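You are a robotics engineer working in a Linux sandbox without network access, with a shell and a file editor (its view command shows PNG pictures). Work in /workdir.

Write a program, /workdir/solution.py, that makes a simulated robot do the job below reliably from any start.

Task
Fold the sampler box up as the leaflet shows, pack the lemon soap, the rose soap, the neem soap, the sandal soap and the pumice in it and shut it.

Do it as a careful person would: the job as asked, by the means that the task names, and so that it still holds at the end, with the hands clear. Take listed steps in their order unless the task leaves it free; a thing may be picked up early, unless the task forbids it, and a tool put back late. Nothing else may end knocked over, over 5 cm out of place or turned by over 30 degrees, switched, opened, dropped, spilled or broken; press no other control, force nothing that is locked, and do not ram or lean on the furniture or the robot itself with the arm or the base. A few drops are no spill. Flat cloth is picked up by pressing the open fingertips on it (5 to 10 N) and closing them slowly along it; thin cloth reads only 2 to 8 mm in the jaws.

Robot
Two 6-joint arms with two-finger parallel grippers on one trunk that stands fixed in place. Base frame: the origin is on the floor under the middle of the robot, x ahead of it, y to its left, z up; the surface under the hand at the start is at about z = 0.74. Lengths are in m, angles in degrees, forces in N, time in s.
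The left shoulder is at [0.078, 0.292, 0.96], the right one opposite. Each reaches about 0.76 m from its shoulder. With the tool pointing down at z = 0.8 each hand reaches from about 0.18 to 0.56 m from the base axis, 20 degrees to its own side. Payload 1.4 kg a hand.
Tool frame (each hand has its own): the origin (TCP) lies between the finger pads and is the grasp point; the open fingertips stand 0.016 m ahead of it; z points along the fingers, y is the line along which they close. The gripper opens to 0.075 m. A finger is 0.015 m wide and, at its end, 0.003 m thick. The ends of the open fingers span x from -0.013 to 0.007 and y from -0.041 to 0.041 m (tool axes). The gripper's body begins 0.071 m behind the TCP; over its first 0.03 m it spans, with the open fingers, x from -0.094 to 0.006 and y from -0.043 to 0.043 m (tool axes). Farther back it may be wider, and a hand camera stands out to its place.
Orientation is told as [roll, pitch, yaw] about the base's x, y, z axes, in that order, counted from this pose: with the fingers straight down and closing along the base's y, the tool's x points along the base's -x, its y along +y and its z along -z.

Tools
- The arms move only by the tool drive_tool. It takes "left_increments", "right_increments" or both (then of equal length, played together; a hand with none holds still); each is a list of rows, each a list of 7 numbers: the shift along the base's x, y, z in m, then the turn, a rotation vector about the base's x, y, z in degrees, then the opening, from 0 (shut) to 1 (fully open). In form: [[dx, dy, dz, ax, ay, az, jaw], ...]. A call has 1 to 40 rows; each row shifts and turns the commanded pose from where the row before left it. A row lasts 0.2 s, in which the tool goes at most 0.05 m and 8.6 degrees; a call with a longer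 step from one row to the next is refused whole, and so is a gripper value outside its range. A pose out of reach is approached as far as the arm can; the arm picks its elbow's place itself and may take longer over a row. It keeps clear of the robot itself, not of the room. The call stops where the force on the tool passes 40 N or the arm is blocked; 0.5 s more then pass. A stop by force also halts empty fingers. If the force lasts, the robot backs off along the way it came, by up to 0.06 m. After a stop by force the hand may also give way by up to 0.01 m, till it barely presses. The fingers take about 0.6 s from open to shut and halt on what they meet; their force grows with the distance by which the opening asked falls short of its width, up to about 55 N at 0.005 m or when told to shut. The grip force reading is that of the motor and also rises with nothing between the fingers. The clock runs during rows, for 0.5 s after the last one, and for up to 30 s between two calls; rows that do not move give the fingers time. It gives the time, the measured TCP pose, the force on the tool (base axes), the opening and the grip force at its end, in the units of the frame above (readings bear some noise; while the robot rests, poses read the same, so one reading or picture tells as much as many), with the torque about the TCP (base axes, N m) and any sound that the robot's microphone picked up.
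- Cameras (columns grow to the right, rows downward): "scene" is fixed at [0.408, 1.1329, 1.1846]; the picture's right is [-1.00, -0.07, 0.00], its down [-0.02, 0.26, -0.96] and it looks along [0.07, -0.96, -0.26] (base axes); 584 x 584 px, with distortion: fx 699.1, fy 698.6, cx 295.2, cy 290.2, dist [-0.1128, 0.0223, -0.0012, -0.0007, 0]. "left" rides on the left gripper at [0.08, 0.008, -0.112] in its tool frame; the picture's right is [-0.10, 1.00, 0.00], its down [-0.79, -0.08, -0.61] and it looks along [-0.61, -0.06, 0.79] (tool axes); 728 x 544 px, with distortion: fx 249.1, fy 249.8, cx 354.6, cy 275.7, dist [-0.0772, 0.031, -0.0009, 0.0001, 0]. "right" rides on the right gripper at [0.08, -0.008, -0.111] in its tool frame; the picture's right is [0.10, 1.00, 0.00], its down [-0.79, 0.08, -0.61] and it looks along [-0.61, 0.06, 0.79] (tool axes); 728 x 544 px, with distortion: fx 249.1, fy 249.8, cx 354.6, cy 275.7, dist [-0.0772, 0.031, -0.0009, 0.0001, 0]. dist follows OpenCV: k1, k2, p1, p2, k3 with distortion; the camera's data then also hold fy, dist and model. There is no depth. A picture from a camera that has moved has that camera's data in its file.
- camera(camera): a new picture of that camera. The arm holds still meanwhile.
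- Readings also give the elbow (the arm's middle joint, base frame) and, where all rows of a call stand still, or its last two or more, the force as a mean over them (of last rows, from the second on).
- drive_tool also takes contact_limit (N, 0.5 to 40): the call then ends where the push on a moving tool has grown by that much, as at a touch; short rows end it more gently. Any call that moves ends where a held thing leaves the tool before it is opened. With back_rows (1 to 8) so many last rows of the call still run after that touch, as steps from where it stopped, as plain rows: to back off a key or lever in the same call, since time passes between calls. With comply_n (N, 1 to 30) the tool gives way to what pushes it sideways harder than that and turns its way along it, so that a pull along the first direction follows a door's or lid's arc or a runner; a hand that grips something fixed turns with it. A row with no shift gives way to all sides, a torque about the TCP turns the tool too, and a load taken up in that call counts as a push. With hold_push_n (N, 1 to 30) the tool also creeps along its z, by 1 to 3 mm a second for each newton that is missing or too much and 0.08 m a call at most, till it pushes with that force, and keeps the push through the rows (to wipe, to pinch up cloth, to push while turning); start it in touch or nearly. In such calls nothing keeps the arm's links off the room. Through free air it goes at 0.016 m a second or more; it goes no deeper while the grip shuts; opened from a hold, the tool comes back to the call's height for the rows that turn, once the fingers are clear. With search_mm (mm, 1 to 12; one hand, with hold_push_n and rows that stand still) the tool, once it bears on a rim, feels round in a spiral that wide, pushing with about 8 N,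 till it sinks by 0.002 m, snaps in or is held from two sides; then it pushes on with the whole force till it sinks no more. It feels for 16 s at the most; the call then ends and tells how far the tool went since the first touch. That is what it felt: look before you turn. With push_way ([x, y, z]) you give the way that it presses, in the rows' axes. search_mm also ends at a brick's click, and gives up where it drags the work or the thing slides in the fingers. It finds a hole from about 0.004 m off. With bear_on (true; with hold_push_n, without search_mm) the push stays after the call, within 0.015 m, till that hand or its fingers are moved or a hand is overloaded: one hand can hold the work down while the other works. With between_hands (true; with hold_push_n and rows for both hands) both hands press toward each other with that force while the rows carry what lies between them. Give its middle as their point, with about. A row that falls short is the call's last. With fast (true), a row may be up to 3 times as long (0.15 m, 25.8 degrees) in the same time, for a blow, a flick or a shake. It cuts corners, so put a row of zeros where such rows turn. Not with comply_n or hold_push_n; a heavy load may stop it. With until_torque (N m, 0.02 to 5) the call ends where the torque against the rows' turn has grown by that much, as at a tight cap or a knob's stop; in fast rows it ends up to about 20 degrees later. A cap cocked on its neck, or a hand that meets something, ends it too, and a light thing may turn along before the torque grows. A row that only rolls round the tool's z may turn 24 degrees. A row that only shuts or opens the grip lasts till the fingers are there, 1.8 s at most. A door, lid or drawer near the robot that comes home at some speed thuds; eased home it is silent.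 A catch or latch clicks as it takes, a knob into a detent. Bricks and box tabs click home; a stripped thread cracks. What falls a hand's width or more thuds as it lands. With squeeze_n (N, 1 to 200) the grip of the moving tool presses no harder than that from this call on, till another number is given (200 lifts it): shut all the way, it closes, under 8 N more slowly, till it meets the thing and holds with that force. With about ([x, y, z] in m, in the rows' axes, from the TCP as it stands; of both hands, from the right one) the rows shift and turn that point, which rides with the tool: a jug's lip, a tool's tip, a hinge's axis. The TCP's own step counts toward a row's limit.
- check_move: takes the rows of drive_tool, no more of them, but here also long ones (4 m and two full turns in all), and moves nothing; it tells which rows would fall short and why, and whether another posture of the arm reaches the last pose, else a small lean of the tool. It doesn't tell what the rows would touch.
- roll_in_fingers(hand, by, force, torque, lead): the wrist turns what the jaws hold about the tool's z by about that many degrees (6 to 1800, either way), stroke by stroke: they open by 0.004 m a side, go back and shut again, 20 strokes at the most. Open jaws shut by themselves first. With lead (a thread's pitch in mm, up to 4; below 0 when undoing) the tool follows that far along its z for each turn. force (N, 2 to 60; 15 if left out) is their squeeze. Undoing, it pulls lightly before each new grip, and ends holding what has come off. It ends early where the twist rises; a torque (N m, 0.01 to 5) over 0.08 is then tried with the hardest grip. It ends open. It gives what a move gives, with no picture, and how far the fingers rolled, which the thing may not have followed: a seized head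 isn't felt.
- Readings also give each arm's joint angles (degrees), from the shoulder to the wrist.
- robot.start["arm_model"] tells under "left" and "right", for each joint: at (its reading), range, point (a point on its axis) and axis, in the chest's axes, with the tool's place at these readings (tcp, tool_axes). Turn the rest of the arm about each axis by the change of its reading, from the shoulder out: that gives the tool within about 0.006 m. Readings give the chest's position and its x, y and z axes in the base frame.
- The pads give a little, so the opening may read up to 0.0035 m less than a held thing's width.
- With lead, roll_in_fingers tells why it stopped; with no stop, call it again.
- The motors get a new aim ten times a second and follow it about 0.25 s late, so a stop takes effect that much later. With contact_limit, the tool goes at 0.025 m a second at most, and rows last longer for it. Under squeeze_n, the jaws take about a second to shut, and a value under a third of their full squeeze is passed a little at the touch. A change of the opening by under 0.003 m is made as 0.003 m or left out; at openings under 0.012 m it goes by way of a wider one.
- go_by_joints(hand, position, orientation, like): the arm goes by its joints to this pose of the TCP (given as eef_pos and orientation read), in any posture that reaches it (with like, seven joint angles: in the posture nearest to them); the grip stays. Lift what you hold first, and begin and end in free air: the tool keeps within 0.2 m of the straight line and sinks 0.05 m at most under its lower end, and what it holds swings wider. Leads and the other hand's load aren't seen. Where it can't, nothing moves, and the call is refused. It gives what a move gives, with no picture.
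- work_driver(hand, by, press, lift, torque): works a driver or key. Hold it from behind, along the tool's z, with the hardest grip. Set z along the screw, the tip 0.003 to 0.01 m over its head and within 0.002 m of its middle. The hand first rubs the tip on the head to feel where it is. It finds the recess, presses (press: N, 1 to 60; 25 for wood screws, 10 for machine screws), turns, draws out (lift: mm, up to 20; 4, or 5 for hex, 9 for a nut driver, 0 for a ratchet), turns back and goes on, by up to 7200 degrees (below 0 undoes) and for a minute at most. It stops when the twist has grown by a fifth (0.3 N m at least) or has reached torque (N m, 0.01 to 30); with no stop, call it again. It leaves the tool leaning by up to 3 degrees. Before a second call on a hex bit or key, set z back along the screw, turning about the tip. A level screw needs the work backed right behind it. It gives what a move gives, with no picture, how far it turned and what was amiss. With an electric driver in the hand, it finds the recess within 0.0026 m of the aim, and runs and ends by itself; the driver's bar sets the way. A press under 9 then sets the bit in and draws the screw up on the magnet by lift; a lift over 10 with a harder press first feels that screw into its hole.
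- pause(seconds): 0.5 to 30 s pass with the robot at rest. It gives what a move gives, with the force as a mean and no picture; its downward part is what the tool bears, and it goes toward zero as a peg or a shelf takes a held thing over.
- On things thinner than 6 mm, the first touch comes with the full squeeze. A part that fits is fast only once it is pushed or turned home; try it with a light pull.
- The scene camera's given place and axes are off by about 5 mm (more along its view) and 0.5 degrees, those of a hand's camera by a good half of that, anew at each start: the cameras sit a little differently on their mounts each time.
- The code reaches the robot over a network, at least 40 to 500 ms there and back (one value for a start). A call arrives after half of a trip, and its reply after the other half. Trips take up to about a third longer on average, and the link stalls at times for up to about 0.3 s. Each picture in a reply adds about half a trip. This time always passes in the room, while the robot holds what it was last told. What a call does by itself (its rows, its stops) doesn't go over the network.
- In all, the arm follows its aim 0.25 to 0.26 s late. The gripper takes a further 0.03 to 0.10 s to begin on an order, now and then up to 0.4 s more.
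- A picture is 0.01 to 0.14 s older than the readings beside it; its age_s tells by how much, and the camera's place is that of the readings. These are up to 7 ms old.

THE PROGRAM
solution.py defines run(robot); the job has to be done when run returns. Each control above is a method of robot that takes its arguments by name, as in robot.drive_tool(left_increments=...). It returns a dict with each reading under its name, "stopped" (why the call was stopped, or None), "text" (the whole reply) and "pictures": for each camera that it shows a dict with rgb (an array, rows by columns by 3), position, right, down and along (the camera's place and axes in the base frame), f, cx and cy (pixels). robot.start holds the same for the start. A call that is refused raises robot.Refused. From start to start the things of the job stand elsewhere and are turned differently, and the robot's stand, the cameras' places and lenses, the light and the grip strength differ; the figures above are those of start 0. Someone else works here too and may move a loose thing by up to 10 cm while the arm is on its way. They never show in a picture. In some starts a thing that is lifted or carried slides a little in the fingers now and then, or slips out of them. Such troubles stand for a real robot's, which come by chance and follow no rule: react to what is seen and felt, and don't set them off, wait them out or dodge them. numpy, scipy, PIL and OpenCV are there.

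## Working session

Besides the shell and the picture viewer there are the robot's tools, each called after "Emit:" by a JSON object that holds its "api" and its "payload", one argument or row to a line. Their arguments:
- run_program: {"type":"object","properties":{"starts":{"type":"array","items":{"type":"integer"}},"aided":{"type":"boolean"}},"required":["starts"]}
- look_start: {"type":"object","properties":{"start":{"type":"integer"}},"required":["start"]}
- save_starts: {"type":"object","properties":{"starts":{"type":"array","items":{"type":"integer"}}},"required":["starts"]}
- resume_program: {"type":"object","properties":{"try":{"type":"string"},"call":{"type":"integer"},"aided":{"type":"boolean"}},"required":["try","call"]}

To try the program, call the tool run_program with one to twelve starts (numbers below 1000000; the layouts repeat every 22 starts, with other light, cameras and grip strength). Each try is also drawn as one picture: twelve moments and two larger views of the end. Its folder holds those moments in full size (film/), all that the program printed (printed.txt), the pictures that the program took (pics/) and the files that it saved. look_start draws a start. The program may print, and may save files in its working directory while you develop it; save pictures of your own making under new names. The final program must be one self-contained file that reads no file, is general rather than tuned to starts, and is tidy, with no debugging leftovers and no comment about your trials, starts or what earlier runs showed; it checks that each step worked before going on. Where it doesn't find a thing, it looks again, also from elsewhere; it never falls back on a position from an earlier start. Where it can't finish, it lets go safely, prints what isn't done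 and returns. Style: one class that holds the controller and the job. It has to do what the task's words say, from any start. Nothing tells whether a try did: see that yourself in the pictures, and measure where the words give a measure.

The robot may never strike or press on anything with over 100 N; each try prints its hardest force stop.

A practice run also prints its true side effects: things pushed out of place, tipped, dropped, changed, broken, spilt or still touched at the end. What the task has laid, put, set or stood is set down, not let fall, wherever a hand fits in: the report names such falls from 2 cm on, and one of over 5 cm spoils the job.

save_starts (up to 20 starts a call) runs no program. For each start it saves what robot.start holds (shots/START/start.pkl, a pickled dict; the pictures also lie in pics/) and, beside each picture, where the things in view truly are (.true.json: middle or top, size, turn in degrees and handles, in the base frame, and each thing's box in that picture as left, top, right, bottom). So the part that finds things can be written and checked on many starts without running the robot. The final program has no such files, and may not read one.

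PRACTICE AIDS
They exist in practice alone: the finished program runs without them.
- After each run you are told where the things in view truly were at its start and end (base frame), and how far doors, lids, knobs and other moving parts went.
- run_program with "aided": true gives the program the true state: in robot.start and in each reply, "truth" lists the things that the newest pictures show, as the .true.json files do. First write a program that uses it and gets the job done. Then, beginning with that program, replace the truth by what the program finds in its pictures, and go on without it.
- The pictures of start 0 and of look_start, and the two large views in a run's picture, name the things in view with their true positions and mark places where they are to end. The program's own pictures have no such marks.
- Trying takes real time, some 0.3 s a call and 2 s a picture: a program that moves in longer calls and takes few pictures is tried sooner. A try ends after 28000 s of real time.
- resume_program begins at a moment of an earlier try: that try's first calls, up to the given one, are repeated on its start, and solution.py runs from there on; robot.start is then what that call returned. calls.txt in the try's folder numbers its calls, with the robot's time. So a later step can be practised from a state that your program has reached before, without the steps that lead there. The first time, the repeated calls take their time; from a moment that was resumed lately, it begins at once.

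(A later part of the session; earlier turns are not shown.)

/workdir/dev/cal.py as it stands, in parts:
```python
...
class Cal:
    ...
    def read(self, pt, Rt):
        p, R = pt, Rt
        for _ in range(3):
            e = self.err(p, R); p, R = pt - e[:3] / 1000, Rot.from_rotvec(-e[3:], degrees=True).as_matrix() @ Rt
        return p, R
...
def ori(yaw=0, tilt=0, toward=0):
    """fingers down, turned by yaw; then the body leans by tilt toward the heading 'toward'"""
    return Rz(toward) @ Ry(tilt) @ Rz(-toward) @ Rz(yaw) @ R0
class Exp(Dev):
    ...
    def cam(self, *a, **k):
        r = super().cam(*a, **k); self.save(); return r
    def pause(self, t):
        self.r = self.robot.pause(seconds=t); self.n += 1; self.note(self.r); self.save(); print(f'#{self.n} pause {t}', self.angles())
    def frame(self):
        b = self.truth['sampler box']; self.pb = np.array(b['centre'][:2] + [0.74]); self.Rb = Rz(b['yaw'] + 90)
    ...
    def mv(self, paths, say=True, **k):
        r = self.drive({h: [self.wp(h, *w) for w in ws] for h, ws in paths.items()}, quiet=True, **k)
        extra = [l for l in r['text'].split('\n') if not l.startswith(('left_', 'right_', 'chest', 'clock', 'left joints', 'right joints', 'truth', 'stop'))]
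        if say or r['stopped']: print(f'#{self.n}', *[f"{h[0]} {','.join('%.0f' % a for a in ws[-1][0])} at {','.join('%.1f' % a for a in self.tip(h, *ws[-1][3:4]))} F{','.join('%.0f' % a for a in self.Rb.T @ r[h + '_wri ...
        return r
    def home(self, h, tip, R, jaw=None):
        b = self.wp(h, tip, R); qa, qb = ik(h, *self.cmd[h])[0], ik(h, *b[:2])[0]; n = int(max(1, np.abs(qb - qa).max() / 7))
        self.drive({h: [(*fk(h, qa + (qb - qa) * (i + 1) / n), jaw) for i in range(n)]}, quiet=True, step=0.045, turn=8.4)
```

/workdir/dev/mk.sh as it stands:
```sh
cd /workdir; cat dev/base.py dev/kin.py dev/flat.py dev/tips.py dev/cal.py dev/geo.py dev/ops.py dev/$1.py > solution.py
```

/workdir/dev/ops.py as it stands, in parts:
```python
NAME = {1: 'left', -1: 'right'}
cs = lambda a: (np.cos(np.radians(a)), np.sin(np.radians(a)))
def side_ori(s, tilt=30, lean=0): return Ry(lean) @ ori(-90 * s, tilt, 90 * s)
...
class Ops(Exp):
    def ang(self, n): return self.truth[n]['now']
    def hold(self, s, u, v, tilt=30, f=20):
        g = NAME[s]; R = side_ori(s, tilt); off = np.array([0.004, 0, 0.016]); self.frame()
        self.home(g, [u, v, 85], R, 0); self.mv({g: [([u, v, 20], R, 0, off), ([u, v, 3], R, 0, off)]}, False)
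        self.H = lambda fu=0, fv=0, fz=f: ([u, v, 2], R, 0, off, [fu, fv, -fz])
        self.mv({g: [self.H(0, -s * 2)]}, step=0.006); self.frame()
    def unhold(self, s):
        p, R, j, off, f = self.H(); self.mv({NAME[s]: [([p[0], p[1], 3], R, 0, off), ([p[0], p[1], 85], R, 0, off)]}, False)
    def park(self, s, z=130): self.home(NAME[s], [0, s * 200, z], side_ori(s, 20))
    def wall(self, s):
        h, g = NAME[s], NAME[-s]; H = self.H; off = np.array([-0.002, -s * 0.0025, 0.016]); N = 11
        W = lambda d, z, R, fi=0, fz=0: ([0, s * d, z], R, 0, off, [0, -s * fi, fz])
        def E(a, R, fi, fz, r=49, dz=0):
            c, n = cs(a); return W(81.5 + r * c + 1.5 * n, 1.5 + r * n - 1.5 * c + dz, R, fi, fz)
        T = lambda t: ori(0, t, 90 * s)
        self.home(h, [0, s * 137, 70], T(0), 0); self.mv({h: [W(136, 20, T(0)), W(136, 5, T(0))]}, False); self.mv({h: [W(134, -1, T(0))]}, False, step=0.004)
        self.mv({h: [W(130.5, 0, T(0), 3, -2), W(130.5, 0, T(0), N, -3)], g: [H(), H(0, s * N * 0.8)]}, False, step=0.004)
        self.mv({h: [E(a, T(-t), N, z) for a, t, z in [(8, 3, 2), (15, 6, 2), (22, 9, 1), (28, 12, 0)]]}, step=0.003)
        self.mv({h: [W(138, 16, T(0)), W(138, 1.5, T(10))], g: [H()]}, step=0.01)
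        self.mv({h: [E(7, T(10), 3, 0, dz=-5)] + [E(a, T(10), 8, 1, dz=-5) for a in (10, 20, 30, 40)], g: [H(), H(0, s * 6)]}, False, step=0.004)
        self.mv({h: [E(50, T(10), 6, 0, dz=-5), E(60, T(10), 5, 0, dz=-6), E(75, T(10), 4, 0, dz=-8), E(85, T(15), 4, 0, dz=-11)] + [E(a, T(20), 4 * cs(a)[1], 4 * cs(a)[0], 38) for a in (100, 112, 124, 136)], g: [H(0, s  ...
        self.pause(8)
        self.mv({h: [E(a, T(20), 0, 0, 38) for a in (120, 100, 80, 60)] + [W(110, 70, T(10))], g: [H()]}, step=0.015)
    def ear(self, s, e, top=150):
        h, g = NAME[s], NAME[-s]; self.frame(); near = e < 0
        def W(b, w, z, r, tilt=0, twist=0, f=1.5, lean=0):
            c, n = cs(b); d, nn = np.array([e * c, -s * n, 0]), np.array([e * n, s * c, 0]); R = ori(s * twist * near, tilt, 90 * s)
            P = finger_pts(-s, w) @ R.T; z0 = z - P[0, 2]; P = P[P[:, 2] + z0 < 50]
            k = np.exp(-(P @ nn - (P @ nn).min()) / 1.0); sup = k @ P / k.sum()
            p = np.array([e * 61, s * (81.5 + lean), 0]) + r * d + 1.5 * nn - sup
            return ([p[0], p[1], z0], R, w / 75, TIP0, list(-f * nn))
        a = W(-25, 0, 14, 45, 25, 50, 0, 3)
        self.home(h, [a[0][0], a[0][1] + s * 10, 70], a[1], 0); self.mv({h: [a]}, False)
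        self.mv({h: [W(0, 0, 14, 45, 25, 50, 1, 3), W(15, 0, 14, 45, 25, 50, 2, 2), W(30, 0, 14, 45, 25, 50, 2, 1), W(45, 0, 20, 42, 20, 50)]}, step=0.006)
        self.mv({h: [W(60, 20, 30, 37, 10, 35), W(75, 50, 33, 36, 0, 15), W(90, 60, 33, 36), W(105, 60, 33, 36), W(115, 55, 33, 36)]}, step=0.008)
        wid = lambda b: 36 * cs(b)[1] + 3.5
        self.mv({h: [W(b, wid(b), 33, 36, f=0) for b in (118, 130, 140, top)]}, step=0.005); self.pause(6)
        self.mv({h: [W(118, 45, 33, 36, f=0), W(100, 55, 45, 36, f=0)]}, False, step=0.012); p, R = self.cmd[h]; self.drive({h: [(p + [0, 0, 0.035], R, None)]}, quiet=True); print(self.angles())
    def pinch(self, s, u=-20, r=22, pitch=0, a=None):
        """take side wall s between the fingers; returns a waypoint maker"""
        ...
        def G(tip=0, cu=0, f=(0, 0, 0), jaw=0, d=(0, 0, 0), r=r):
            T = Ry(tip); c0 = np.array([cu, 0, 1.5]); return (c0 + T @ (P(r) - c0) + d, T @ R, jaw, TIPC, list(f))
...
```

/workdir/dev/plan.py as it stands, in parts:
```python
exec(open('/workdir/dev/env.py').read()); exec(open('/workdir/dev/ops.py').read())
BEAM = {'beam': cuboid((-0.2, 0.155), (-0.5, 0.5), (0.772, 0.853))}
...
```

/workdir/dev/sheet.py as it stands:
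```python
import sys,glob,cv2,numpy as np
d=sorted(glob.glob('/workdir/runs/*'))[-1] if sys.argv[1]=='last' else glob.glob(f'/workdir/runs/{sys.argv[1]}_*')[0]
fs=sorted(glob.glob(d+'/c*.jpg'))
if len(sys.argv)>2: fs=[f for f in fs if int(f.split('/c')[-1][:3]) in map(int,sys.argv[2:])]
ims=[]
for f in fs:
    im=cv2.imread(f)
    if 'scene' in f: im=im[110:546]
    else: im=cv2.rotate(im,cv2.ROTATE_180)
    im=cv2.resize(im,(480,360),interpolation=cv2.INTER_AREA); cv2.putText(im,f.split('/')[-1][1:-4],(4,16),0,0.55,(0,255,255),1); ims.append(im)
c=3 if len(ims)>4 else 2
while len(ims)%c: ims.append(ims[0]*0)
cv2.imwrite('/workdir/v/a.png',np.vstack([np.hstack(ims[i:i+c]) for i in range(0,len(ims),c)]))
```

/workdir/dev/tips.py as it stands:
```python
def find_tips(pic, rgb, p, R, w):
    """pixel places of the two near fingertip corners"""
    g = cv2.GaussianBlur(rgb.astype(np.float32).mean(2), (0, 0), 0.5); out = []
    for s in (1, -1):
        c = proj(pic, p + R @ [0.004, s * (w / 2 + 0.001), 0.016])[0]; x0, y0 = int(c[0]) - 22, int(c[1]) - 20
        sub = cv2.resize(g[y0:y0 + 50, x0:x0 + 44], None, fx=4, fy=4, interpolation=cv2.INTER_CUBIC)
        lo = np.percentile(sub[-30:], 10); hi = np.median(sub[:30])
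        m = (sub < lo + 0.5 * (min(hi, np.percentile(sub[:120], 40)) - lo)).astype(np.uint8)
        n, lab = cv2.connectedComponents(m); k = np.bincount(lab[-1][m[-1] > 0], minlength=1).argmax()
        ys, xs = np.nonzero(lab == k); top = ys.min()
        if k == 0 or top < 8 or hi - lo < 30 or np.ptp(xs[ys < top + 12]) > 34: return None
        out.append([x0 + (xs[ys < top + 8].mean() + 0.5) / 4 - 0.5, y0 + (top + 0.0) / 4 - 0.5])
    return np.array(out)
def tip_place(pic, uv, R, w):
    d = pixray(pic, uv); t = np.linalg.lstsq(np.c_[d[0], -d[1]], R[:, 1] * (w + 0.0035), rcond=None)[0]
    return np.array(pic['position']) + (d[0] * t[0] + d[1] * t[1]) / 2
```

```bash
cd /workdir; cat >> dev/ops.py <<'EOF'
    def front(self, s, a0, v=33, tilt=18):
        h, g = NAME[s], NAME[-s]; self.frame(); R = side_ori(s, tilt)
        d = lambda t: np.array([-cs(t)[0], cs(t)[1]]); n = lambda t: np.array([-cs(t)[1], -cs(t)[0]])
        def P(a, b, c, r): return np.array([-64.5, 1.5]) + 49.1 * d(a) + 6.6 * d(a + b) + r * d(a + b + c) + 1.5 * n(a + b + c)
        def W(p, w, f=(0, 0)): return ([p[0], s * v, p[1]], R, w / 75, np.array([0.002, s * w / 2000, 0.016]), [f[0], 0, f[1]])
        A = lambda a, f=2.5: W(P(a, 0, 0, 45.8) + [-4.7, -13], 0, -f * n(a))
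        a = A(a0 - 8, 0); self.home(h, [a[0][0] - 8, s * v, 130], R, 0); self.mv({h: [a]}, False)
        self.mv({h: [A(a) for a in np.linspace(a0, 60, 4)]}, step=0.006)
        self.mv({h: [A(a) for a in (70, 80)] + [W(P(90, 0, 0, 33) + [-2.5, 0], 0, (3, 0))]}, step=0.006)
        B = lambda b, c, w, r=33, f=4: W(P(90, b, c, r) + [-2.5 * (b + c < 85), 0], w, -f * n(90 + b + c))
        self.mv({h: [B(15, 5, 10), B(30, 10, 20), B(45, 15, 35)]}, step=0.005); self.cam('scene')
        self.mv({h: [B(55, 20, 42), B(65, 25, 46)]}, step=0.005); self.cam('scene')
        wid = lambda b, c: P(90, b, c, 33)[0] + 66 + 2
        self.mv({h: [B(b, c, wid(b, c), f=5) for b, c in ((75, 35), (80, 45))]}, step=0.004); self.cam('scene')
        self.mv({h: [B(b, c, wid(b, c), f=0) for b, c in ((85, 55), (90, 65), (90, 75))]}, step=0.004)
        self.mv({h: [W([-56.4, 20], 9.6)]}, step=0.004); print(self.r['text'][-300:], self.r[h + '_gripper_width'])
        self.mv({h: [([-61.2, s * v, 20], R, 0, np.array([0.002, 0, 0.016]))]}, squeeze_n=25); print(self.r[h + '_gripper_width']); self.cam('scene')
        self.mv({h: [([-61.2, s * v, 20], R, 0.4, np.array([0.002, 0, 0.016])), ([-61.2, s * v, 90], R, 0.4, np.array([0.002, 0, 0.016]))]}, squeeze_n=200); self.cam(h)
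EOF
cat > dev/e14.py <<'EOF'
def run(robot):
    D = Ops(robot, (21, 81)); off = np.array([0.004, 0, 0.016]); L = side_ori(1)
    D.H = lambda: ([0, 45, 2], L, 0, off, None); D.unhold(1); D.park(-1); D.pinch(1, u=-10, pitch=10); G = D.G
    D.mv({'left': [G(d=(50, 0, 1))]}, step=0.01)
    D.mv({'left': [G(-a, -64.5, (0, 0, -6), d=(50, 0, 0)) for a in range(5, 61, 5)]}, step=0.008)
    D.pause(5)
    D.mv({'left': [G(-a, -64.5, (0, 0, -3), d=(50, 0, 0)) for a in range(55, -1, -5)] + [G(f=(0, 0, -15), d=(50, 0, 0))]}, step=0.008)
    D.front(-1, D.ang('front wall'))
EOF
sh dev/mk.sh e14
```

```text
(no output)
```

Emit:
{"api": "resume_program", "payload": {
  "try": "021_start20",
  "call": 81,
  "aided": true
}}

```text
start 20: the program ran to its end; ended at 233 s after 25 calls; force stops 5, the hardest at 64 N; side effects: sampler inner is still touched; sampler left side is still touched; picture: runs/025_start20/film.png
truly, at the start (base frame, m): sampler box middle [0.349, -0.086, 0.741], turned -91.0 degrees; lemon soap middle [0.315, 0.197, 0.749], turned 10.0 degrees; sampler box inside top [0.35, -0.086, 0.743], turned -91.0 degrees; rose soap middle [0.394, -0.285, 0.749], turned 177.0 degrees; neem soap middle [0.589, 0.128, 0.749], turned 51.0 degrees; sandal soap middle [0.283, -0.295, 0.749], turned -59.0 degrees; pumice middle [0.36, 0.101, 0.749], turned -167.0 degrees; sampler box right side middle [0.347, -0.192, 0.741], turned to -0.0 degrees (shut 90.0, open 0.0); sampler box left front ear middle [0.26, 0.022, 0.741], turned to -0.0 degrees (shut 90.0, open 0.0); sampler box left side middle [0.35, 0.021, 0.741], turned to -0.0 degrees (shut 90.0, open 0.0); sampler box right front ear middle [0.257, -0.19, 0.741], turned to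 -0.0 degrees (shut 90.0, open 0.0); sampler box right back ear middle [0.436, -0.193, 0.741], turned to 0.0 degrees (shut 90.0, open 0.0); sampler box front wall middle [0.259, -0.084, 0.741], turned to -0.0 degrees (shut 90.0, open 0.0); sampler box back wall middle [0.438, -0.087, 0.741], turned to -0.0 degrees (shut 90.0, open 0.0); sampler box wall top middle [0.232, -0.084, 0.741], turned to -0.0 degrees (shut 90.0, open 0.0); sampler box inner wall middle [0.204, -0.083, 0.741], turned to 0.0 degrees (shut 90.0, open 0.0)
truly, at the end (base frame, m): sampler box middle [0.399, -0.08, 0.741], turned -92.0 degrees; lemon soap middle [0.315, 0.197, 0.749], turned 10.0 degrees; rose soap middle [0.394, -0.285, 0.749], turned 177.0 degrees; neem soap middle [0.589, 0.128, 0.749], turned 51.0 degrees; sandal soap middle [0.283, -0.295, 0.749], turned -59.0 degrees; pumice middle [0.36, 0.101, 0.749], turned -167.0 degrees; sampler box left side middle [0.402, 0.007, 0.766], turned to 76.7 degrees (shut 90.0, open 0.0); sampler box inner wall middle [0.367, -0.079, 0.798], turned to 45.3 degrees (shut 90.0, open 0.0); sampler box left front ear middle [0.353, -0.017, 0.771], turned to 118.0 degrees (shut 90.0, open 0.0); sampler box wall top middle [0.341, -0.079, 0.793], turned to 33.2 degrees (shut 90.0, open 0.0); sampler box right front ear middle [0.35, -0.141, 0.771], turned to 119.2 degrees (shut 90.0, open 0.0); sampler box front wall middle [0.337, -0.079, 0.766], turned to 95.3 degrees (shut 90.0, open 0.0); sampler box left back ear middle [0.464, -0.022, 0.772], turned to 85.0 degrees (shut 90.0, open 0.0); sampler box right side middle [0.397, -0.167, 0.766], turned to 77.1 degrees (shut 90.0, open 0.0); sampler box right back ear middle [0.462, -0.143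, 0.771], turned to 82.7 degrees (shut 90.0, open 0.0); sampler box back wall middle [0.488, -0.083, 0.742], turned to 2.3 degrees (shut 90.0, open 0.0)
truly, parts that move: sampler box right side turns from 90 (shut) to 0 (open) degrees: -0 at the start, -0 to 77.6 on the way, 77.1 at the end; sampler box left front ear turns from 90 (shut) to 0 (open) degrees: -0 at the start, -0 to 118 on the way, 118 at the end; sampler box left side turns from 90 (shut) to 0 (open) degrees: -0 at the start, -0 to 76.7 on the way, 76.7 at the end; sampler box right front ear turns from 90 (shut) to 0 (open) degrees: -0 at the start, -0 to 119.2 on the way, 119.2 at the end; sampler box right back ear turns from 90 (shut) to 0 (open) degrees: 0 at the start, 0 to 82.8 on the way, 82.7 at the end; sampler box front wall turns from 90 (shut) to 0 (open) degrees: -0 at the start, -0 to 96 on the way, 95.3 at the end; sampler box back wall turns from 90 (shut) to 0 (open) degrees: -0 at the start, -0.5 to 2.3 on the way, 2.3 at the end; sampler box wall top turns from 90 (shut) to 0 (open) degrees: -0 at the start, -0 to 35.3 on the way, 33.2 at the end
```

```bash
cd /workdir; cat $(ls -d runs/* | tail -1)/log.txt | cut -c1-260; python3 dev/sheet.py last
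```

```text
#86 l -10,88,23 at -10.8,87.8,21.4 F-1,1,-0   B[352, -83, 742] -92 t0 LBE=85 LFE=74 LS=72 RBE=83 RFE=81 RS=75
#87 l 40,88,24 at 35.5,88.1,23.3 F-3,1,-0   B[396, -85, 743] -92 t1 LBE=85 LFE=74 LS=73 RBE=83 RFE=81 RS=75
#88 l -5,88,59 at -10.3,90.2,54.4 F1,1,5   B[366, -80, 796] -92 t58 FW=58 LBE=85 LFE=78 LS=73 RBE=83 RFE=80 RS=75
#89 pause 5 B[366, -80, 796] -92 t58 FW=58 LBE=85 LFE=78 LS=73 RBE=83 RFE=80 RS=75
#90 l 40,88,23 at 36.8,93.3,19.0 F3,-2,14   B[397, -81, 742] -93 t0 BW=2 FW=30 LBE=85 LFE=73 LS=74 RBE=83 RFE=80 RS=75
#93 r -121,-33,76 at -117.4,-31.9,79.2 F-1,-1,0   B[397, -81, 742] -93 t0 BW=2 FW=58 IW=4 LBE=85 LFE=78 LS=74 RBE=83 RFE=80 RS=75 WT=5
#94 r -68,-33,90 at -63.6,-32.7,93.5 F-2,-1,-0   B[397, -81, 742] -93 t0 BW=2 FW=87 IW=5 LBE=85 LFE=89 LS=74 RBE=83 RFE=89 RS=74 WT=6
#95 r -35,-33,73 at -31.7,-33.2,75.9 F-2,-2,4   B[398, -82, 741] -93 t0 BW=2 FW=95 IW=13 LBE=85 LFE=108 LS=74 RBE=83 RFE=108 RS=74 WT=35
#97 r -26,-33,55 at -25.1,-34.1,63.6 F-4,-1,20   B[398, -82, 741] -93 t0 FW=96 IW=41 LBE=85 LFE=113 LS=75 RBE=83 RFE=113 RS=75 WT=29
#99 r -30,-33,34 at -27.4,-33.4,61.4 F-2,-2,17 stopped in row 6 (right hand): the force on the tool passed its limit   B[398, -81, 741] -93 t0 FW=95 IW=47 LBE=85 LFE=114 LS=75 RBE=83 RFE=114 RS=76 WT=28
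#101 r -48,-33,19 at -33.3,-33.2,59.0 F-5,-1,18 stopped in row 6 (right hand): the force on the tool passed its limit   B[398, -81, 741] -92 t0 FW=95 IW=50 LBE=85 LFE=116 LS=76 RBE=83 RFE=118 RS=76 WT=28
#102 r -56,-33,20 at -29.9,-31.7,58.9 F-2,-1,16 stopped in row 6 (right hand): the force on the tool passed its limit   B[398, -81, 741] -92 t0 FW=95 IW=48 LBE=85 LFE=116 LS=76 RBE=83 RFE=114 RS=77 WT=31
ition: [-0.0001, -0.0002, 0.96]
chest axes: [[1.0, 0.0, 0.0002], [0.0, 1.0, 0.0], [-0.0002, 0.0, 1.0]]
stops so far: 3, the hardest at 50 N
stopped in row 6 (right hand): the force on the tool passed its limit at 50 N (the readings are from after the stop); the commanded pose is now the measured one 0.0143
#103 r -61,-33,20 at -32.8,-31.9,58.5 F-2,-1,12 stopped in row 2 (right hand): the force on the tool passed its limit   B[398, -81, 741] -92 t0 FW=95 IW=47 LBE=85 LFE=117 LS=77 RBE=83 RFE=116 RS=78 WT=32
0.0141
#105 r -61,-33,90 at -26.1,-30.9,59.8 F-1,-1,17 stopped in row 3 (right hand): the force on the tool passed its limit   B[398, -81, 741] -92 t0 FW=95 IW=46 LBE=85 LFE=117 LS=77 RBE=83 RFE=115 RS=77 WT=33
```

View /workdir/v/a.png

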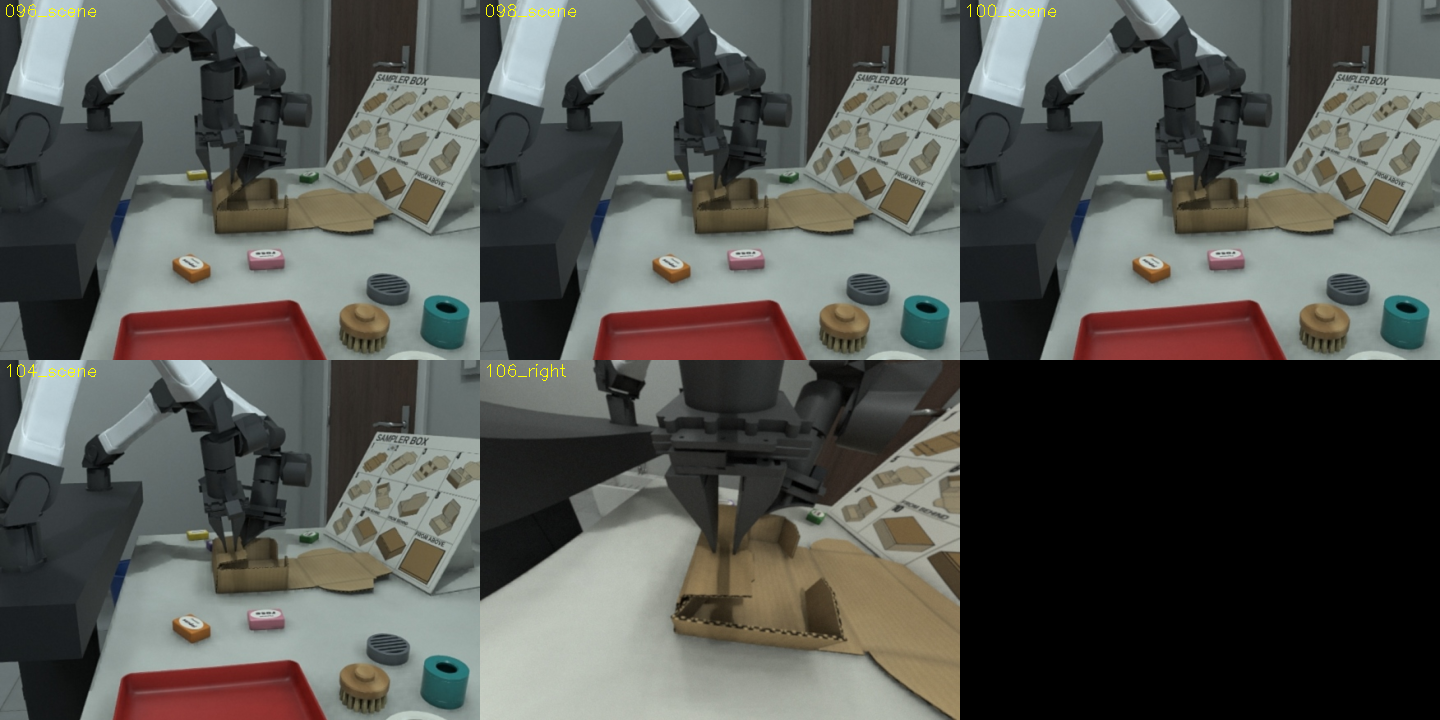

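```bash
cd /workdir
grep -n "#3[0-4]" runs/020_start20/log.txt; cat dev/e9.py | tail -8
cat > dev/e15.py <<'EOF'
def run(robot):
    D = Ops(robot, (20, 34)); s = 1; h = 'left'; off = np.array([-0.002, -s * 0.0025, 0.016])
    W = lambda d, z, R, fi=0, fz=0: ([0, s * d, z], R, 0, off, [0, -s * fi, fz])
    def E(a, R, fi, fz, r=49, dz=0):
        c, n = cs(a); return W(81.5 + r * c + 1.5 * n, 1.5 + r * n - 1.5 * c + dz, R, fi, fz)
    T = lambda t: ori(0, t, 90 * s); F = lambda a, f=4: E(a, T(20), f * cs(a)[1], f * cs(a)[0], 38)
    D.mv({h: [W(110, 70, T(10)), F(60, 0)]}, False)
    D.mv({h: [F(a) for a in (80, 100, 112, 124, 136)]}, step=0.006)
    for a in (142, 148, 154, 160, 166): D.mv({h: [F(a, 8)]}, step=0.003)
    D.pause(8); D.cam('scene')
    D.mv({h: [F(a, 0) for a in (150, 135, 120, 100, 80, 60)] + [W(110, 70, T(10))]}, step=0.015); D.pause(2)
EOF
sh dev/mk.sh e15
```

```text
10:#30 l 0,55,29 at -1.8,57.8,28.8 F-1,4,2 r 0,-25,2 at -1.8,-26.4,2.1 F-1,-3,18   B[349, -85, 741] -91 t0 LS=129 RS=79
11:#31 pause 8 B[349, -85, 741] -91 t0 LS=130 RS=79
12:#32 l 0,110,70 at -1.4,109.9,69.4 F-0,0,-1 r 0,-25,2 at -1.2,-27.8,1.8 F0,-1,18   B[349, -85, 741] -91 t0 LS=76 RS=79
            if z: D.mv({'right': [W([0, -130.5 + z * z / 98, z], [0, N, min(3, z / 3)])]}, False, step=0.002)
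            t = D.tip('right', off); F = D.Rb.T @ D.r['right_wrist_force']; e = 49 * np.sin(np.radians(D.truth['right side']['now']))
            out.append(f"v{-t[1]:.0f} z{t[2]:.1f} e{e:.1f} F{-F[1]:.0f},{-F[2]:.0f}")
            if t[1] > -122: break
        D.mv({'right': [W([0, -138, 12])], 'left': [H(0)]}, False, step=0.01)
        print(kind, tilt, N, ' | '.join(out), 'rest', D.truth['right side']['now'])
        W = lambda p, f=None: (list(p), ori(0, 0, -90), 0, TIPC, f)
        D.mv({'right': [W([0, -138, 25]), W([0, -120, 25]), W([0, -120, 3], [0, 0, -4])]}, False); D.mv({'right': [W([0, -120, 25]), W([0, -138, 25])]}, False); D.frame(); print('   flat', D.truth['right side']['now'])
```

Emit:
{"api": "resume_program", "payload": {
  "try": "020_start20",
  "call": 34,
  "aided": true
}}

```text
start 20: the program ran to its end; ended at 108 s after 11 calls; force stops 0; side effects: sampler is still touched; picture: runs/026_start20/film.png
truly, at the start (base frame, m): sampler box middle [0.349, -0.086, 0.741], turned -91.0 degrees; lemon soap middle [0.315, 0.197, 0.749], turned 10.0 degrees; sampler box inside top [0.35, -0.086, 0.743], turned -91.0 degrees; rose soap middle [0.394, -0.285, 0.749], turned 177.0 degrees; neem soap middle [0.589, 0.128, 0.749], turned 51.0 degrees; sandal soap middle [0.283, -0.295, 0.749], turned -59.0 degrees; pumice middle [0.36, 0.101, 0.749], turned -167.0 degrees; sampler box right side middle [0.347, -0.192, 0.741], turned to -0.0 degrees (shut 90.0, open 0.0); sampler box left front ear middle [0.26, 0.022, 0.741], turned to -0.0 degrees (shut 90.0, open 0.0); sampler box left side middle [0.35, 0.021, 0.741], turned to -0.0 degrees (shut 90.0, open 0.0); sampler box right front ear middle [0.257, -0.19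, 0.741], turned to -0.0 degrees (shut 90.0, open 0.0); sampler box right back ear middle [0.436, -0.193, 0.741], turned to 0.0 degrees (shut 90.0, open 0.0); sampler box front wall middle [0.259, -0.084, 0.741], turned to -0.0 degrees (shut 90.0, open 0.0); sampler box back wall middle [0.438, -0.087, 0.741], turned to -0.0 degrees (shut 90.0, open 0.0); sampler box wall top middle [0.232, -0.084, 0.741], turned to -0.0 degrees (shut 90.0, open 0.0); sampler box inner wall middle [0.204, -0.083, 0.741], turned to 0.0 degrees (shut 90.0, open 0.0)
truly, at the end (base frame, m): sampler box middle [0.349, -0.085, 0.741], turned -91.0 degrees; lemon soap middle [0.315, 0.197, 0.749], turned 10.0 degrees; sampler box inside top [0.35, -0.085, 0.743], turned -91.0 degrees; rose soap middle [0.394, -0.285, 0.749], turned 177.0 degrees; neem soap middle [0.589, 0.128, 0.749], turned 51.0 degrees; sandal soap middle [0.283, -0.295, 0.749], turned -59.0 degrees; pumice middle [0.36, 0.101, 0.749], turned -167.0 degrees; sampler box right side middle [0.348, -0.172, 0.766], turned to 78.8 degrees (shut 90.0, open 0.0); sampler box left side middle [0.35, -0.006, 0.766], turned to 94.5 degrees (shut 90.0, open 0.0); sampler box back wall middle [0.438, -0.087, 0.741], turned to 0.0 degrees (shut 90.0, open 0.0); sampler box front wall middle [0.259, -0.084, 0.741], turned to -0.0 degrees (shut 90.0, open 0.0); sampler box left front ear middle [0.267, 0.014, 0.767], turned to -40.2 degrees (shut 90.0, open 0.0); sampler box left back ear middle [0.432, 0.011, 0.767], turned to -40.2 degrees (shut 90.0, open 0.0); sampler box right back ear middle [0.436, -0.173, 0.766], turned to 0.0 degrees (shut 90.0, open 0.0); sampler box right front ear middle [0.257, -0.17, 0.766], turned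 to 0.0 degrees (shut 90.0, open 0.0); sampler box wall top middle [0.232, -0.084, 0.742], turned to -0.0 degrees (shut 90.0, open 0.0)
truly, parts that move: sampler box right side turns from 90 (shut) to 0 (open) degrees: -0 at the start, -0 to 78.8 on the way, 78.8 at the end; sampler box left front ear turns from 90 (shut) to 0 (open) degrees: -0 at the start, -72 to -0 on the way, -40.2 at the end; sampler box left side turns from 90 (shut) to 0 (open) degrees: -0 at the start, -0 to 158.8 on the way, 94.5 at the end; sampler box right front ear turns from 90 (shut) to 0 (open) degrees: -0 at the start, -0 to -0 on the way, 0 at the end; sampler box right back ear turns from 90 (shut) to 0 (open) degrees: 0 at the start, 0 to 0 on the way, 0 at the end; sampler box front wall turns from 90 (shut) to 0 (open) degrees: -0 at the start, -0 to -0 on the way, -0 at the end; sampler box back wall turns from 90 (shut) to 0 (open) degrees: -0 at the start, -0 to -0 on the way, 0 at the end; sampler box wall top turns from 90 (shut) to 0 (open) degrees: -0 at the start, -0 to -0 on the way, -0 at the end
```

```bash
cd /workdir; cat $(ls -d runs/* | tail -1)/log.txt | cut -c1-260
```

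```text
#36 l 0,55,29 at -0.7,52.8,30.6 F-1,2,2   B[349, -85, 741] -91 t0 LS=134 RS=79
#37 l 0,52,26 at -1.1,50.5,28.0 F-0,4,7   B[349, -85, 741] -91 t0 LBE=-5 LFE=-5 LS=138 RS=79
#38 l 0,50,23 at -1.3,48.7,25.5 F1,3,9   B[349, -85, 741] -91 t0 LBE=-13 LFE=-13 LS=141 RS=79
#39 l 0,48,20 at -1.6,47.4,23.0 F0,6,13   B[349, -85, 741] -91 t0 LBE=-22 LFE=-22 LS=145 RS=79
#40 l 0,46,16 at -1.6,46.2,20.2 F-1,6,16   B[349, -85, 741] -91 t0 LBE=-34 LFE=-34 LS=149 RS=79
#41 l 0,45,12 at -1.6,43.9,15.7 F-1,3,12   B[349, -85, 741] -91 t0 LBE=-64 LFE=-64 LS=157 RS=79
#42 pause 8 B[349, -85, 741] -91 t0 LBE=-72 LFE=-72 LS=159 RS=79
#44 l 0,110,70 at -1.4,108.8,70.4 F-1,0,1   B[349, -85, 741] -91 t0 LBE=-40 LFE=-40 LS=94 RS=79
#45 pause 2 B[349, -85, 741] -91 t0 LBE=-40 LFE=-40 LS=94 RS=79
```

```bash
cd /workdir
cat dev/e10.py; python3 - <<'EOF'
s=open('/workdir/dev/ops.py').read()
s=s.replace("""        self.pause(8)
        self.mv({h: [E(a, T(20), 0, 0, 38) for a in (120, 100, 80, 60)]""","""        self.mv({h: [E(a, T(20), 8 * cs(a)[1], 8 * cs(a)[0], 38) for a in (144, 152, 161)]}, step=0.003)
        self.pause(8)
        self.mv({h: [E(a, T(20), 0, 0, 38) for a in (140, 120, 100, 80, 60)]""")
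s=s.replace("a = W(-25, 0, 14, 45, 25, 50, 0, 3)","b0 = min(0, self.ang(f\"{h} {'front' if e < 0 else 'back'} ear\")); a = W(b0 - 20, 0, 14, 45, 25, 50, 0, 1)")
s=s.replace("[W(0, 0, 14, 45, 25, 50, 1, 3), W(15, 0, 14, 45, 25, 50, 2, 2), W(30, 0, 14, 45, 25, 50, 2, 1),","[W(b0, 0, 14, 45, 25, 50, 0.5), W(0, 0, 14, 45, 25, 50, 1), W(15, 0, 14, 45, 25, 50, 1.5), W(30, 0, 14, 45, 25, 50, 1.5),")
s=s.replace("self.cam('scene')\n        self.mv({h: [B(55","self.cam('scene')\n        self.mv({h: [B(55")
s=s.replace("self.mv({h: [B(55, 20, 42), B(65, 25, 46)]}, step=0.005); self.cam('scene')","self.mv({h: [B(55, 20, 42), B(65, 25, 46)]}, step=0.005); self.cam('scene')\n        if self.ang('front wall') + self.ang('wall top') + self.ang('inner wall') < 170: return")
open('/workdir/dev/ops.py','w').write(s)
EOF
cat > dev/e16.py <<'EOF'
def run(robot):
    D = Ops(robot); D.park(-1); D.hold(1, 0, 25); D.wall(-1); D.unhold(1); D.park(1); D.park(-1); D.hold(-1, 0, -25); D.wall(1); D.unhold(-1); D.park(1)
    D.hold(-1, 0, -45); D.ear(1, -1); D.ear(1, 1); D.park(1); D.unhold(-1); D.park(-1); D.hold(1, 0, 45); D.ear(-1, -1); D.ear(-1, 1); D.park(-1); D.unhold(1); D.cam('scene')
    D.pinch(1, u=-10, pitch=10); G = D.G
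    D.mv({'left': [G(d=(50, 0, 1))]}, step=0.01)
    D.mv({'left': [G(-a, -64.5, (0, 0, -6), d=(50, 0, 0)) for a in range(5, 61, 5)]}, step=0.008)
    D.pause(5)
    D.mv({'left': [G(-a, -64.5, (0, 0, -3), d=(50, 0, 0)) for a in range(55, -1, -5)] + [G(f=(0, 0, -15), d=(50, 0, 0))]}, step=0.008)
    D.front(-1, D.ang('front wall'))
EOF
sh dev/mk.sh e16
```

```text
def run(robot):
    D = Ops(robot, (20, 34))
    D.H = lambda: ([0, -25, 2], side_ori(-1), 0, np.array([0.004, 0, 0.016]), None)
    D.unhold(-1); D.hold(-1, 0, -45, f=14)
    D.ear(1, -1); D.cam('scene')
    if D.ang('left front ear') < 45: return
    D.ear(1, 1); D.cam('right'); D.park(1); D.unhold(-1); D.park(-1)
    D.hold(1, 0, 45, f=14); D.ear(-1, -1); D.ear(-1, 1); D.park(-1); D.cam('right'); D.cam('scene')
```

Emit:
{"api": "run_program", "payload": {
  "starts": [20],
  "aided": true
}}

```text
start 20: the program ran to its end; ended at 249 s after 101 calls; force stops 0; side effects: sampler left side is still touched; picture: runs/027_start20/film.png
truly, at the start (base frame, m): sampler box middle [0.349, -0.086, 0.741], turned -91.0 degrees; lemon soap middle [0.315, 0.197, 0.749], turned 10.0 degrees; sampler box inside top [0.35, -0.086, 0.743], turned -91.0 degrees; rose soap middle [0.394, -0.285, 0.749], turned 177.0 degrees; neem soap middle [0.589, 0.128, 0.749], turned 51.0 degrees; sandal soap middle [0.283, -0.295, 0.749], turned -59.0 degrees; pumice middle [0.36, 0.101, 0.749], turned -167.0 degrees; sampler box right side middle [0.347, -0.192, 0.741], turned to -0.0 degrees (shut 90.0, open 0.0); sampler box left front ear middle [0.26, 0.022, 0.741], turned to -0.0 degrees (shut 90.0, open 0.0); sampler box left side middle [0.35, 0.021, 0.741], turned to -0.0 degrees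 (shut 90.0, open 0.0); sampler box right front ear middle [0.257, -0.19, 0.741], turned to -0.0 degrees (shut 90.0, open 0.0); sampler box right back ear middle [0.436, -0.193, 0.741], turned to 0.0 degrees (shut 90.0, open 0.0); sampler box front wall middle [0.259, -0.084, 0.741], turned to -0.0 degrees (shut 90.0, open 0.0); sampler box back wall middle [0.438, -0.087, 0.741], turned to -0.0 degrees (shut 90.0, open 0.0); sampler box wall top middle [0.232, -0.084, 0.741], turned to -0.0 degrees (shut 90.0, open 0.0); sampler box inner wall middle [0.204, -0.083, 0.741], turned to 0.0 degrees (shut 90.0, open 0.0)
truly, at the end (base frame, m): sampler box middle [0.394, -0.084, 0.742], turned -93.0 degrees; lemon soap middle [0.315, 0.197, 0.749], turned 10.0 degrees; sampler box inside top [0.395, -0.084, 0.743], turned -93.0 degrees; rose soap middle [0.394, -0.285, 0.749], turned 177.0 degrees; neem soap middle [0.589, 0.128, 0.749], turned 51.0 degrees; sandal soap middle [0.283, -0.295, 0.749], turned -59.0 degrees; pumice middle [0.36, 0.101, 0.749], turned -167.0 degrees; sampler box left side middle [0.398, 0.001, 0.766], turned to 81.7 degrees (shut 90.0, open 0.0); sampler box inner wall middle [0.313, -0.08, 0.803], turned to 62.2 degrees (shut 90.0, open 0.0); sampler box left front ear middle [0.33, -0.025, 0.77], turned to 80.7 degrees (shut 90.0, open 0.0); sampler box left back ear middle [0.46, -0.029, 0.77], turned to 85.1 degrees (shut 90.0, open 0.0); sampler box wall top middle [0.297, -0.08, 0.783], turned to 20.9 degrees (shut 90.0, open 0.0); sampler box right front ear middle [0.327, -0.135, 0.768], turned to 84.5 degrees (shut 90.0, open 0.0); sampler box front wall middle [0.314, -0.08, 0.761], turned to 51.1 degrees (shut 90.0, open 0.0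); sampler box right side middle [0.39, -0.167, 0.766], turned to 86.5 degrees (shut 90.0, open 0.0); sampler box back wall middle [0.483, -0.089, 0.742], turned to 2.0 degrees (shut 90.0, open 0.0)
truly, parts that move: sampler box right side turns from 90 (shut) to 0 (open) degrees: -0 at the start, -0 to 158.5 on the way, 86.5 at the end; sampler box left front ear turns from 90 (shut) to 0 (open) degrees: -0 at the start, -51.2 to 134.1 on the way, 80.7 at the end; sampler box left side turns from 90 (shut) to 0 (open) degrees: -0 at the start, -0 to 152.6 on the way, 81.7 at the end; sampler box right front ear turns from 90 (shut) to 0 (open) degrees: -0 at the start, -71 to 133 on the way, 84.5 at the end; sampler box right back ear turns from 90 (shut) to 0 (open) degrees: 0 at the start, -70.9 to 146.3 on the way, 85.7 at the end; sampler box front wall turns from 90 (shut) to 0 (open) degrees: -0 at the start, -0 to 91.8 on the way, 51.1 at the end; sampler box back wall turns from 90 (shut) to 0 (open) degrees: -0 at the start, -0.5 to 2.1 on the way, 2 at the end; sampler box wall top turns from 90 (shut) to 0 (open) degrees: -0 at the start, -0 to 44.6 on the way, 20.9 at the end
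```

```bash
cd /workdir; cat $(ls -d runs/* | tail -1)/log.txt | cut -c1-200; python3 dev/sheet.py last
```

```text
#4 l 0,25,2 at -2.9,28.5,-1.1 F0,1,18   B[349, -86, 741] -91 t0 
#9 r 0,-125,23 at 0.1,-121.2,23.6 F-1,-10,0   B[349, -85, 741] -91 t0 RS=28
#10 r 0,-138,2 at 0.4,-138.6,2.1 F1,0,0 l 0,25,2 at -3.0,30.0,-1.8 F1,1,20   B[349, -85, 741] -91 t0 RS=9
#12 r 0,-55,29 at -0.4,-55.6,28.7 F1,-4,4 l 0,25,2 at -3.3,27.8,-1.1 F1,1,16   B[349, -85, 741] -91 t0 RBE=-1 RFE=-1 RS=135
#13 r 0,-46,15 at -1.5,-49.3,19.6 F0,-8,21   B[349, -85, 741] -91 t0 RBE=-37 RFE=-37 RS=150
#14 pause 8 B[349, -85, 741] -91 t0 RBE=-71 RFE=-71 RS=158
#15 r 0,-110,70 at -1.3,-109.6,69.0 F0,1,-1 l 0,25,2 at -3.6,29.8,-1.8 F-0,-2,17   B[349, -85, 741] -91 t0 RBE=-39 RFE=-39 RS=94
#21 r 0,-25,2 at -0.5,-26.3,1.3 F-2,-4,24   B[348, -85, 741] -91 t0 RBE=-39 RFE=-39 RS=94
#26 l 0,125,23 at 0.6,120.0,23.3 F-1,9,1   B[348, -85, 741] -91 t0 LS=28 RBE=-39 RFE=-39 RS=94
#27 l 0,138,2 at -1.1,138.6,0.9 F2,-0,-1 r 0,-25,2 at -0.6,-26.6,1.2 F-0,-3,24   B[348, -85, 741] -91 t0 LS=9 RBE=-39 RFE=-39 RS=94
#29 l 0,55,29 at -1.5,58.0,27.1 F1,2,2 r 0,-25,2 at -0.6,-25.4,1.7 F-1,-4,21   B[348, -85, 741] -91 t0 LS=131 RBE=-39 RFE=-39 RS=94
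#30 l 0,46,15 at -2.7,52.2,18.1 F2,7,17   B[348, -85, 741] -91 t0 LBE=-25 LFE=-25 LS=146 RBE=-39 RFE=-39 RS=94
#31 pause 8 B[348, -85, 741] -91 t0 LBE=-51 LFE=-51 LS=153 RBE=-39 RFE=-39 RS=94
#32 l 0,110,70 at -1.4,110.7,69.1 F-0,0,-0 r 0,-25,2 at -0.2,-26.5,1.5 F-0,-1,21   B[348, -85, 741] -91 t0 LBE=-25 LFE=-25 LS=90 RBE=-39 RFE=-39 RS=94
#37 r 0,-45,2 at -1.6,-47.0,1.4 F-1,-4,22   B[348, -85, 741] -91 t0 LBE=-25 LS=90 RBE=-39 RFE=-39 RS=94
#40 l -96,51,22 at -95.4,50.3,22.9 F-1,2,1   B[349, -84, 741] -91 t0 LFE=45 LS=90 RBE=-39 RFE=-39 RS=94
#41 l -68,76,33 at -79.7,82.5,36.1 F-4,1,3   B[349, -85, 741] -91 t0 LFE=85 LS=92 RBE=-39 RFE=-39 RS=94
#42 l -51,73,33 at -60.6,73.2,35.4 F-3,1,2   B[349, -85, 741] -91 t0 LFE=134 LS=93 RBE=-39 RFE=-39 RS=94
#43 pause 6 B[349, -84, 741] -91 t0 LFE=134 LS=93 RBE=-39 RFE=-39 RS=94
B[349, -84, 741] -91 t0 LFE=78 LS=88 RBE=-39 RFE=-39 RS=94
#48 l 96,54,20 at 94.5,53.2,21.0 F-0,1,0   B[349, -84, 741] -91 t0 LBE=48 LS=88 RBE=-39 RFE=-39 RS=94
#49 l 52,76,33 at 47.4,77.5,32.0 F3,-0,-0   B[349, -84, 741] -91 t0 LBE=120 LFE=78 LS=82 RBE=-39 RFE=-39 RS=94
#50 l 35,73,33 at 39.3,71.8,31.4 F3,-2,-1   B[349, -84, 741] -91 t0 LBE=145 LFE=78 LS=88 RBE=-39 RFE=-39 RS=94
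#51 pause 6 B[349, -84, 741] -91 t0 LBE=145 LFE=78 LS=88 RBE=-39 RFE=-39 RS=94
B[349, -84, 741] -91 t0 LBE=85 LFE=78 LS=83 RBE=-39 RFE=-39 RS=94
#59 l 0,45,2 at -3.5,46.0,-1.5 F-1,2,19   B[349, -84, 741] -91 t0 LBE=85 LFE=78 LS=83 RBE=-39 RS=94
#62 r -96,-51,22 at -95.7,-50.7,22.3 F-0,-0,-0   B[349, -84, 741] -91 t0 LBE=85 LFE=78 LS=83 RFE=45 RS=93
#63 r -68,-76,33 at -82.0,-81.9,35.8 F-4,-1,4   B[349, -82, 741] -92 t0 LBE=85 LFE=78 LS=83 RFE=81 RS=92
#64 r -51,-73,33 at -60.9,-74.7,36.4 F-1,0,-0   B[349, -82, 741] -91 t0 LBE=85 LFE=78 LS=83 RFE=131 RS=92
#65 pause 6 B[349, -82, 741] -91 t0 LBE=85 LFE=78 LS=83 RFE=133 RS=92
B[349, -82, 741] -91 t0 LBE=85 LFE=78 LS=83 RFE=78 RS=91
#70 r 96,-54,20 at 94.3,-53.6,18.9 F-0,-1,-1   B[349, -82, 741] -91 t0 LBE=85 LFE=78 LS=83 RBE=50 RS=91
#71 r 52,-76,33 at 49.0,-77.4,31.7 F1,1,0   B[349, -82, 741] -91 t0 LBE=85 LFE=78 LS=83 RBE=118 RFE=77 RS=84
#72 r 35,-73,33 at 38.7,-73.2,32.7 F3,0,-0   B[349, -82, 741] -91 t0 LBE=85 LFE=78 LS=83 RBE=146 RFE=77 RS=89
#73 pause 6 B[349, -82, 741] -92 t0 LBE=85 LFE=78 LS=83 RBE=146 RFE=77 RS=89
B[349, -82, 741] -92 t0 LBE=85 LFE=78 LS=83 RBE=86 RFE=77 RS=86
#81 l -10,84,23 at -9.7,83.9,25.0 F1,-0,2   B[349, -82, 742] -92 t0 LBE=85 LFE=78 LS=83 RBE=86 RFE=77
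#82 l 40,84,24 at 35.7,84.6,24.7 F-2,0,-0   B[392, -84, 742] -93 t1 LBE=85 LFE=78 LS=83 RBE=86 RFE=77
#83 l -6,84,60 at -6.1,85.1,57.7 F-4,2,14  left hand out of reach, approached as far as the arm can: row 12 (row 12: the arm would meet the robot's body; short by 0.006 m and 4.0 degrees) B[366, -83, 
#84 pause 5 B[366, -83, 793] -93 t53 FW=53 LBE=85 LFE=83 LS=83 RBE=86 RS=82
#85 l 40,84,23 at 37.5,85.9,19.8 F-0,-0,22   B[394, -85, 741] -93 t0 BW=2 FW=28 LBE=85 LFE=78 LS=81 RBE=86 RFE=77
#88 r -121,-33,76 at -117.6,-31.9,76.4 F-2,0,-1   B[394, -85, 742] -93 t0 BW=2 FW=57 IW=5 LBE=85 LFE=82 LS=82 RFE=82 RS=80 WT=6
#89 r -68,-33,90 at -62.5,-33.3,91.4 F-1,-0,-0   B[394, -85, 742] -93 t0 BW=2 FW=88 IW=5 LBE=85 LFE=89 LS=82 RFE=89 RS=80 WT=6
#90 r -35,-33,73 at -31.0,-33.8,73.7 F-2,-0,4   B[394, -85, 741] -93 t0 FW=92 IW=14 LBE=85 LFE=100 LS=81 RBE=86 RFE=99 RS=80 WT=44
#92 r -26,-33,55 at -26.1,-33.8,55.1 F-1,1,6   B[394, -85, 741] -93 t0 FW=91 IW=49 LBE=85 LFE=97 LS=81 RBE=86 RFE=97 RS=82 WT=42
#94 r -30,-33,34 at -33.4,-33.0,37.9 F-1,-0,15   B[394, -85, 741] -93 t0 FW=91 IW=94 LBE=85 LFE=92 LS=83 RBE=86 RFE=92 RS=83 WT=28
#96 r -48,-33,19 at -48.6,-34.2,28.9 F-4,-4,37   B[394, -84, 741] -93 t0 FW=90 IW=110 LBE=85 LFE=90 LS=84 RBE=86 RFE=90 RS=84 WT=29
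#97 r -56,-33,20 at -55.9,-34.4,29.7 F-4,-2,33   B[394, -84, 741] -93 t0 FW=89 IW=113 LBE=85 LFE=90 LS=85 RBE=86 RFE=90 RS=85 WT=32
ip_force: 46.9
right_joint angles: [32.1, 25.6, 0.0, 120.4, 27.1, 76.1, -56.7]
right_elbow: [0.174, -0.229, 1.1979]
right joints allow a turn about the tool's z of: [180.0, -60.0]
chest position: [-0.0006, -0.0002, 0.9602]
chest axes: [[1.0, 0.0, 0.0006], [0.0, 1.0, 0.0001], [-0.0006, -0.0001, 1.0]] 0.0198
#98 r -61,-33,20 at -59.3,-33.8,28.9 F-3,-3,28   B[394, -84, 741] -93 t0 FW=90 IW=114 LBE=85 LFE=90 LS=86 RBE=86 RFE=90 RS=86 WT=39
0.0174
#100 r -61,-33,90 at -61.4,-31.7,89.7 F-1,-0,0   B[394, -84, 742] -93 t0 BW=2 FW=51 IW=62 LBE=85 LFE=81 LS=82 RFE=84 RS=86 WT=21
```

```bash
cd /workdir; python3 - <<'EOF'
import cv2,numpy as np
d='runs/027_start20/'
a=[cv2.resize(cv2.imread(d+f'c{n:03d}_scene.jpg')[280:410,235:395],None,fx=3,fy=3,interpolation=cv2.INTER_CUBIC) for n in (91,93,95,99)]
b=cv2.rotate(cv2.imread(d+'c101_right.jpg'),cv2.ROTATE_180)[200:544,160:640]
cv2.imwrite('v/a.png',np.vstack([np.hstack(a[:3]),np.hstack([a[3],cv2.resize(b,(544,390)),np.zeros((390,416,3),np.uint8)])]))
EOF
```

```text
(no output)
```

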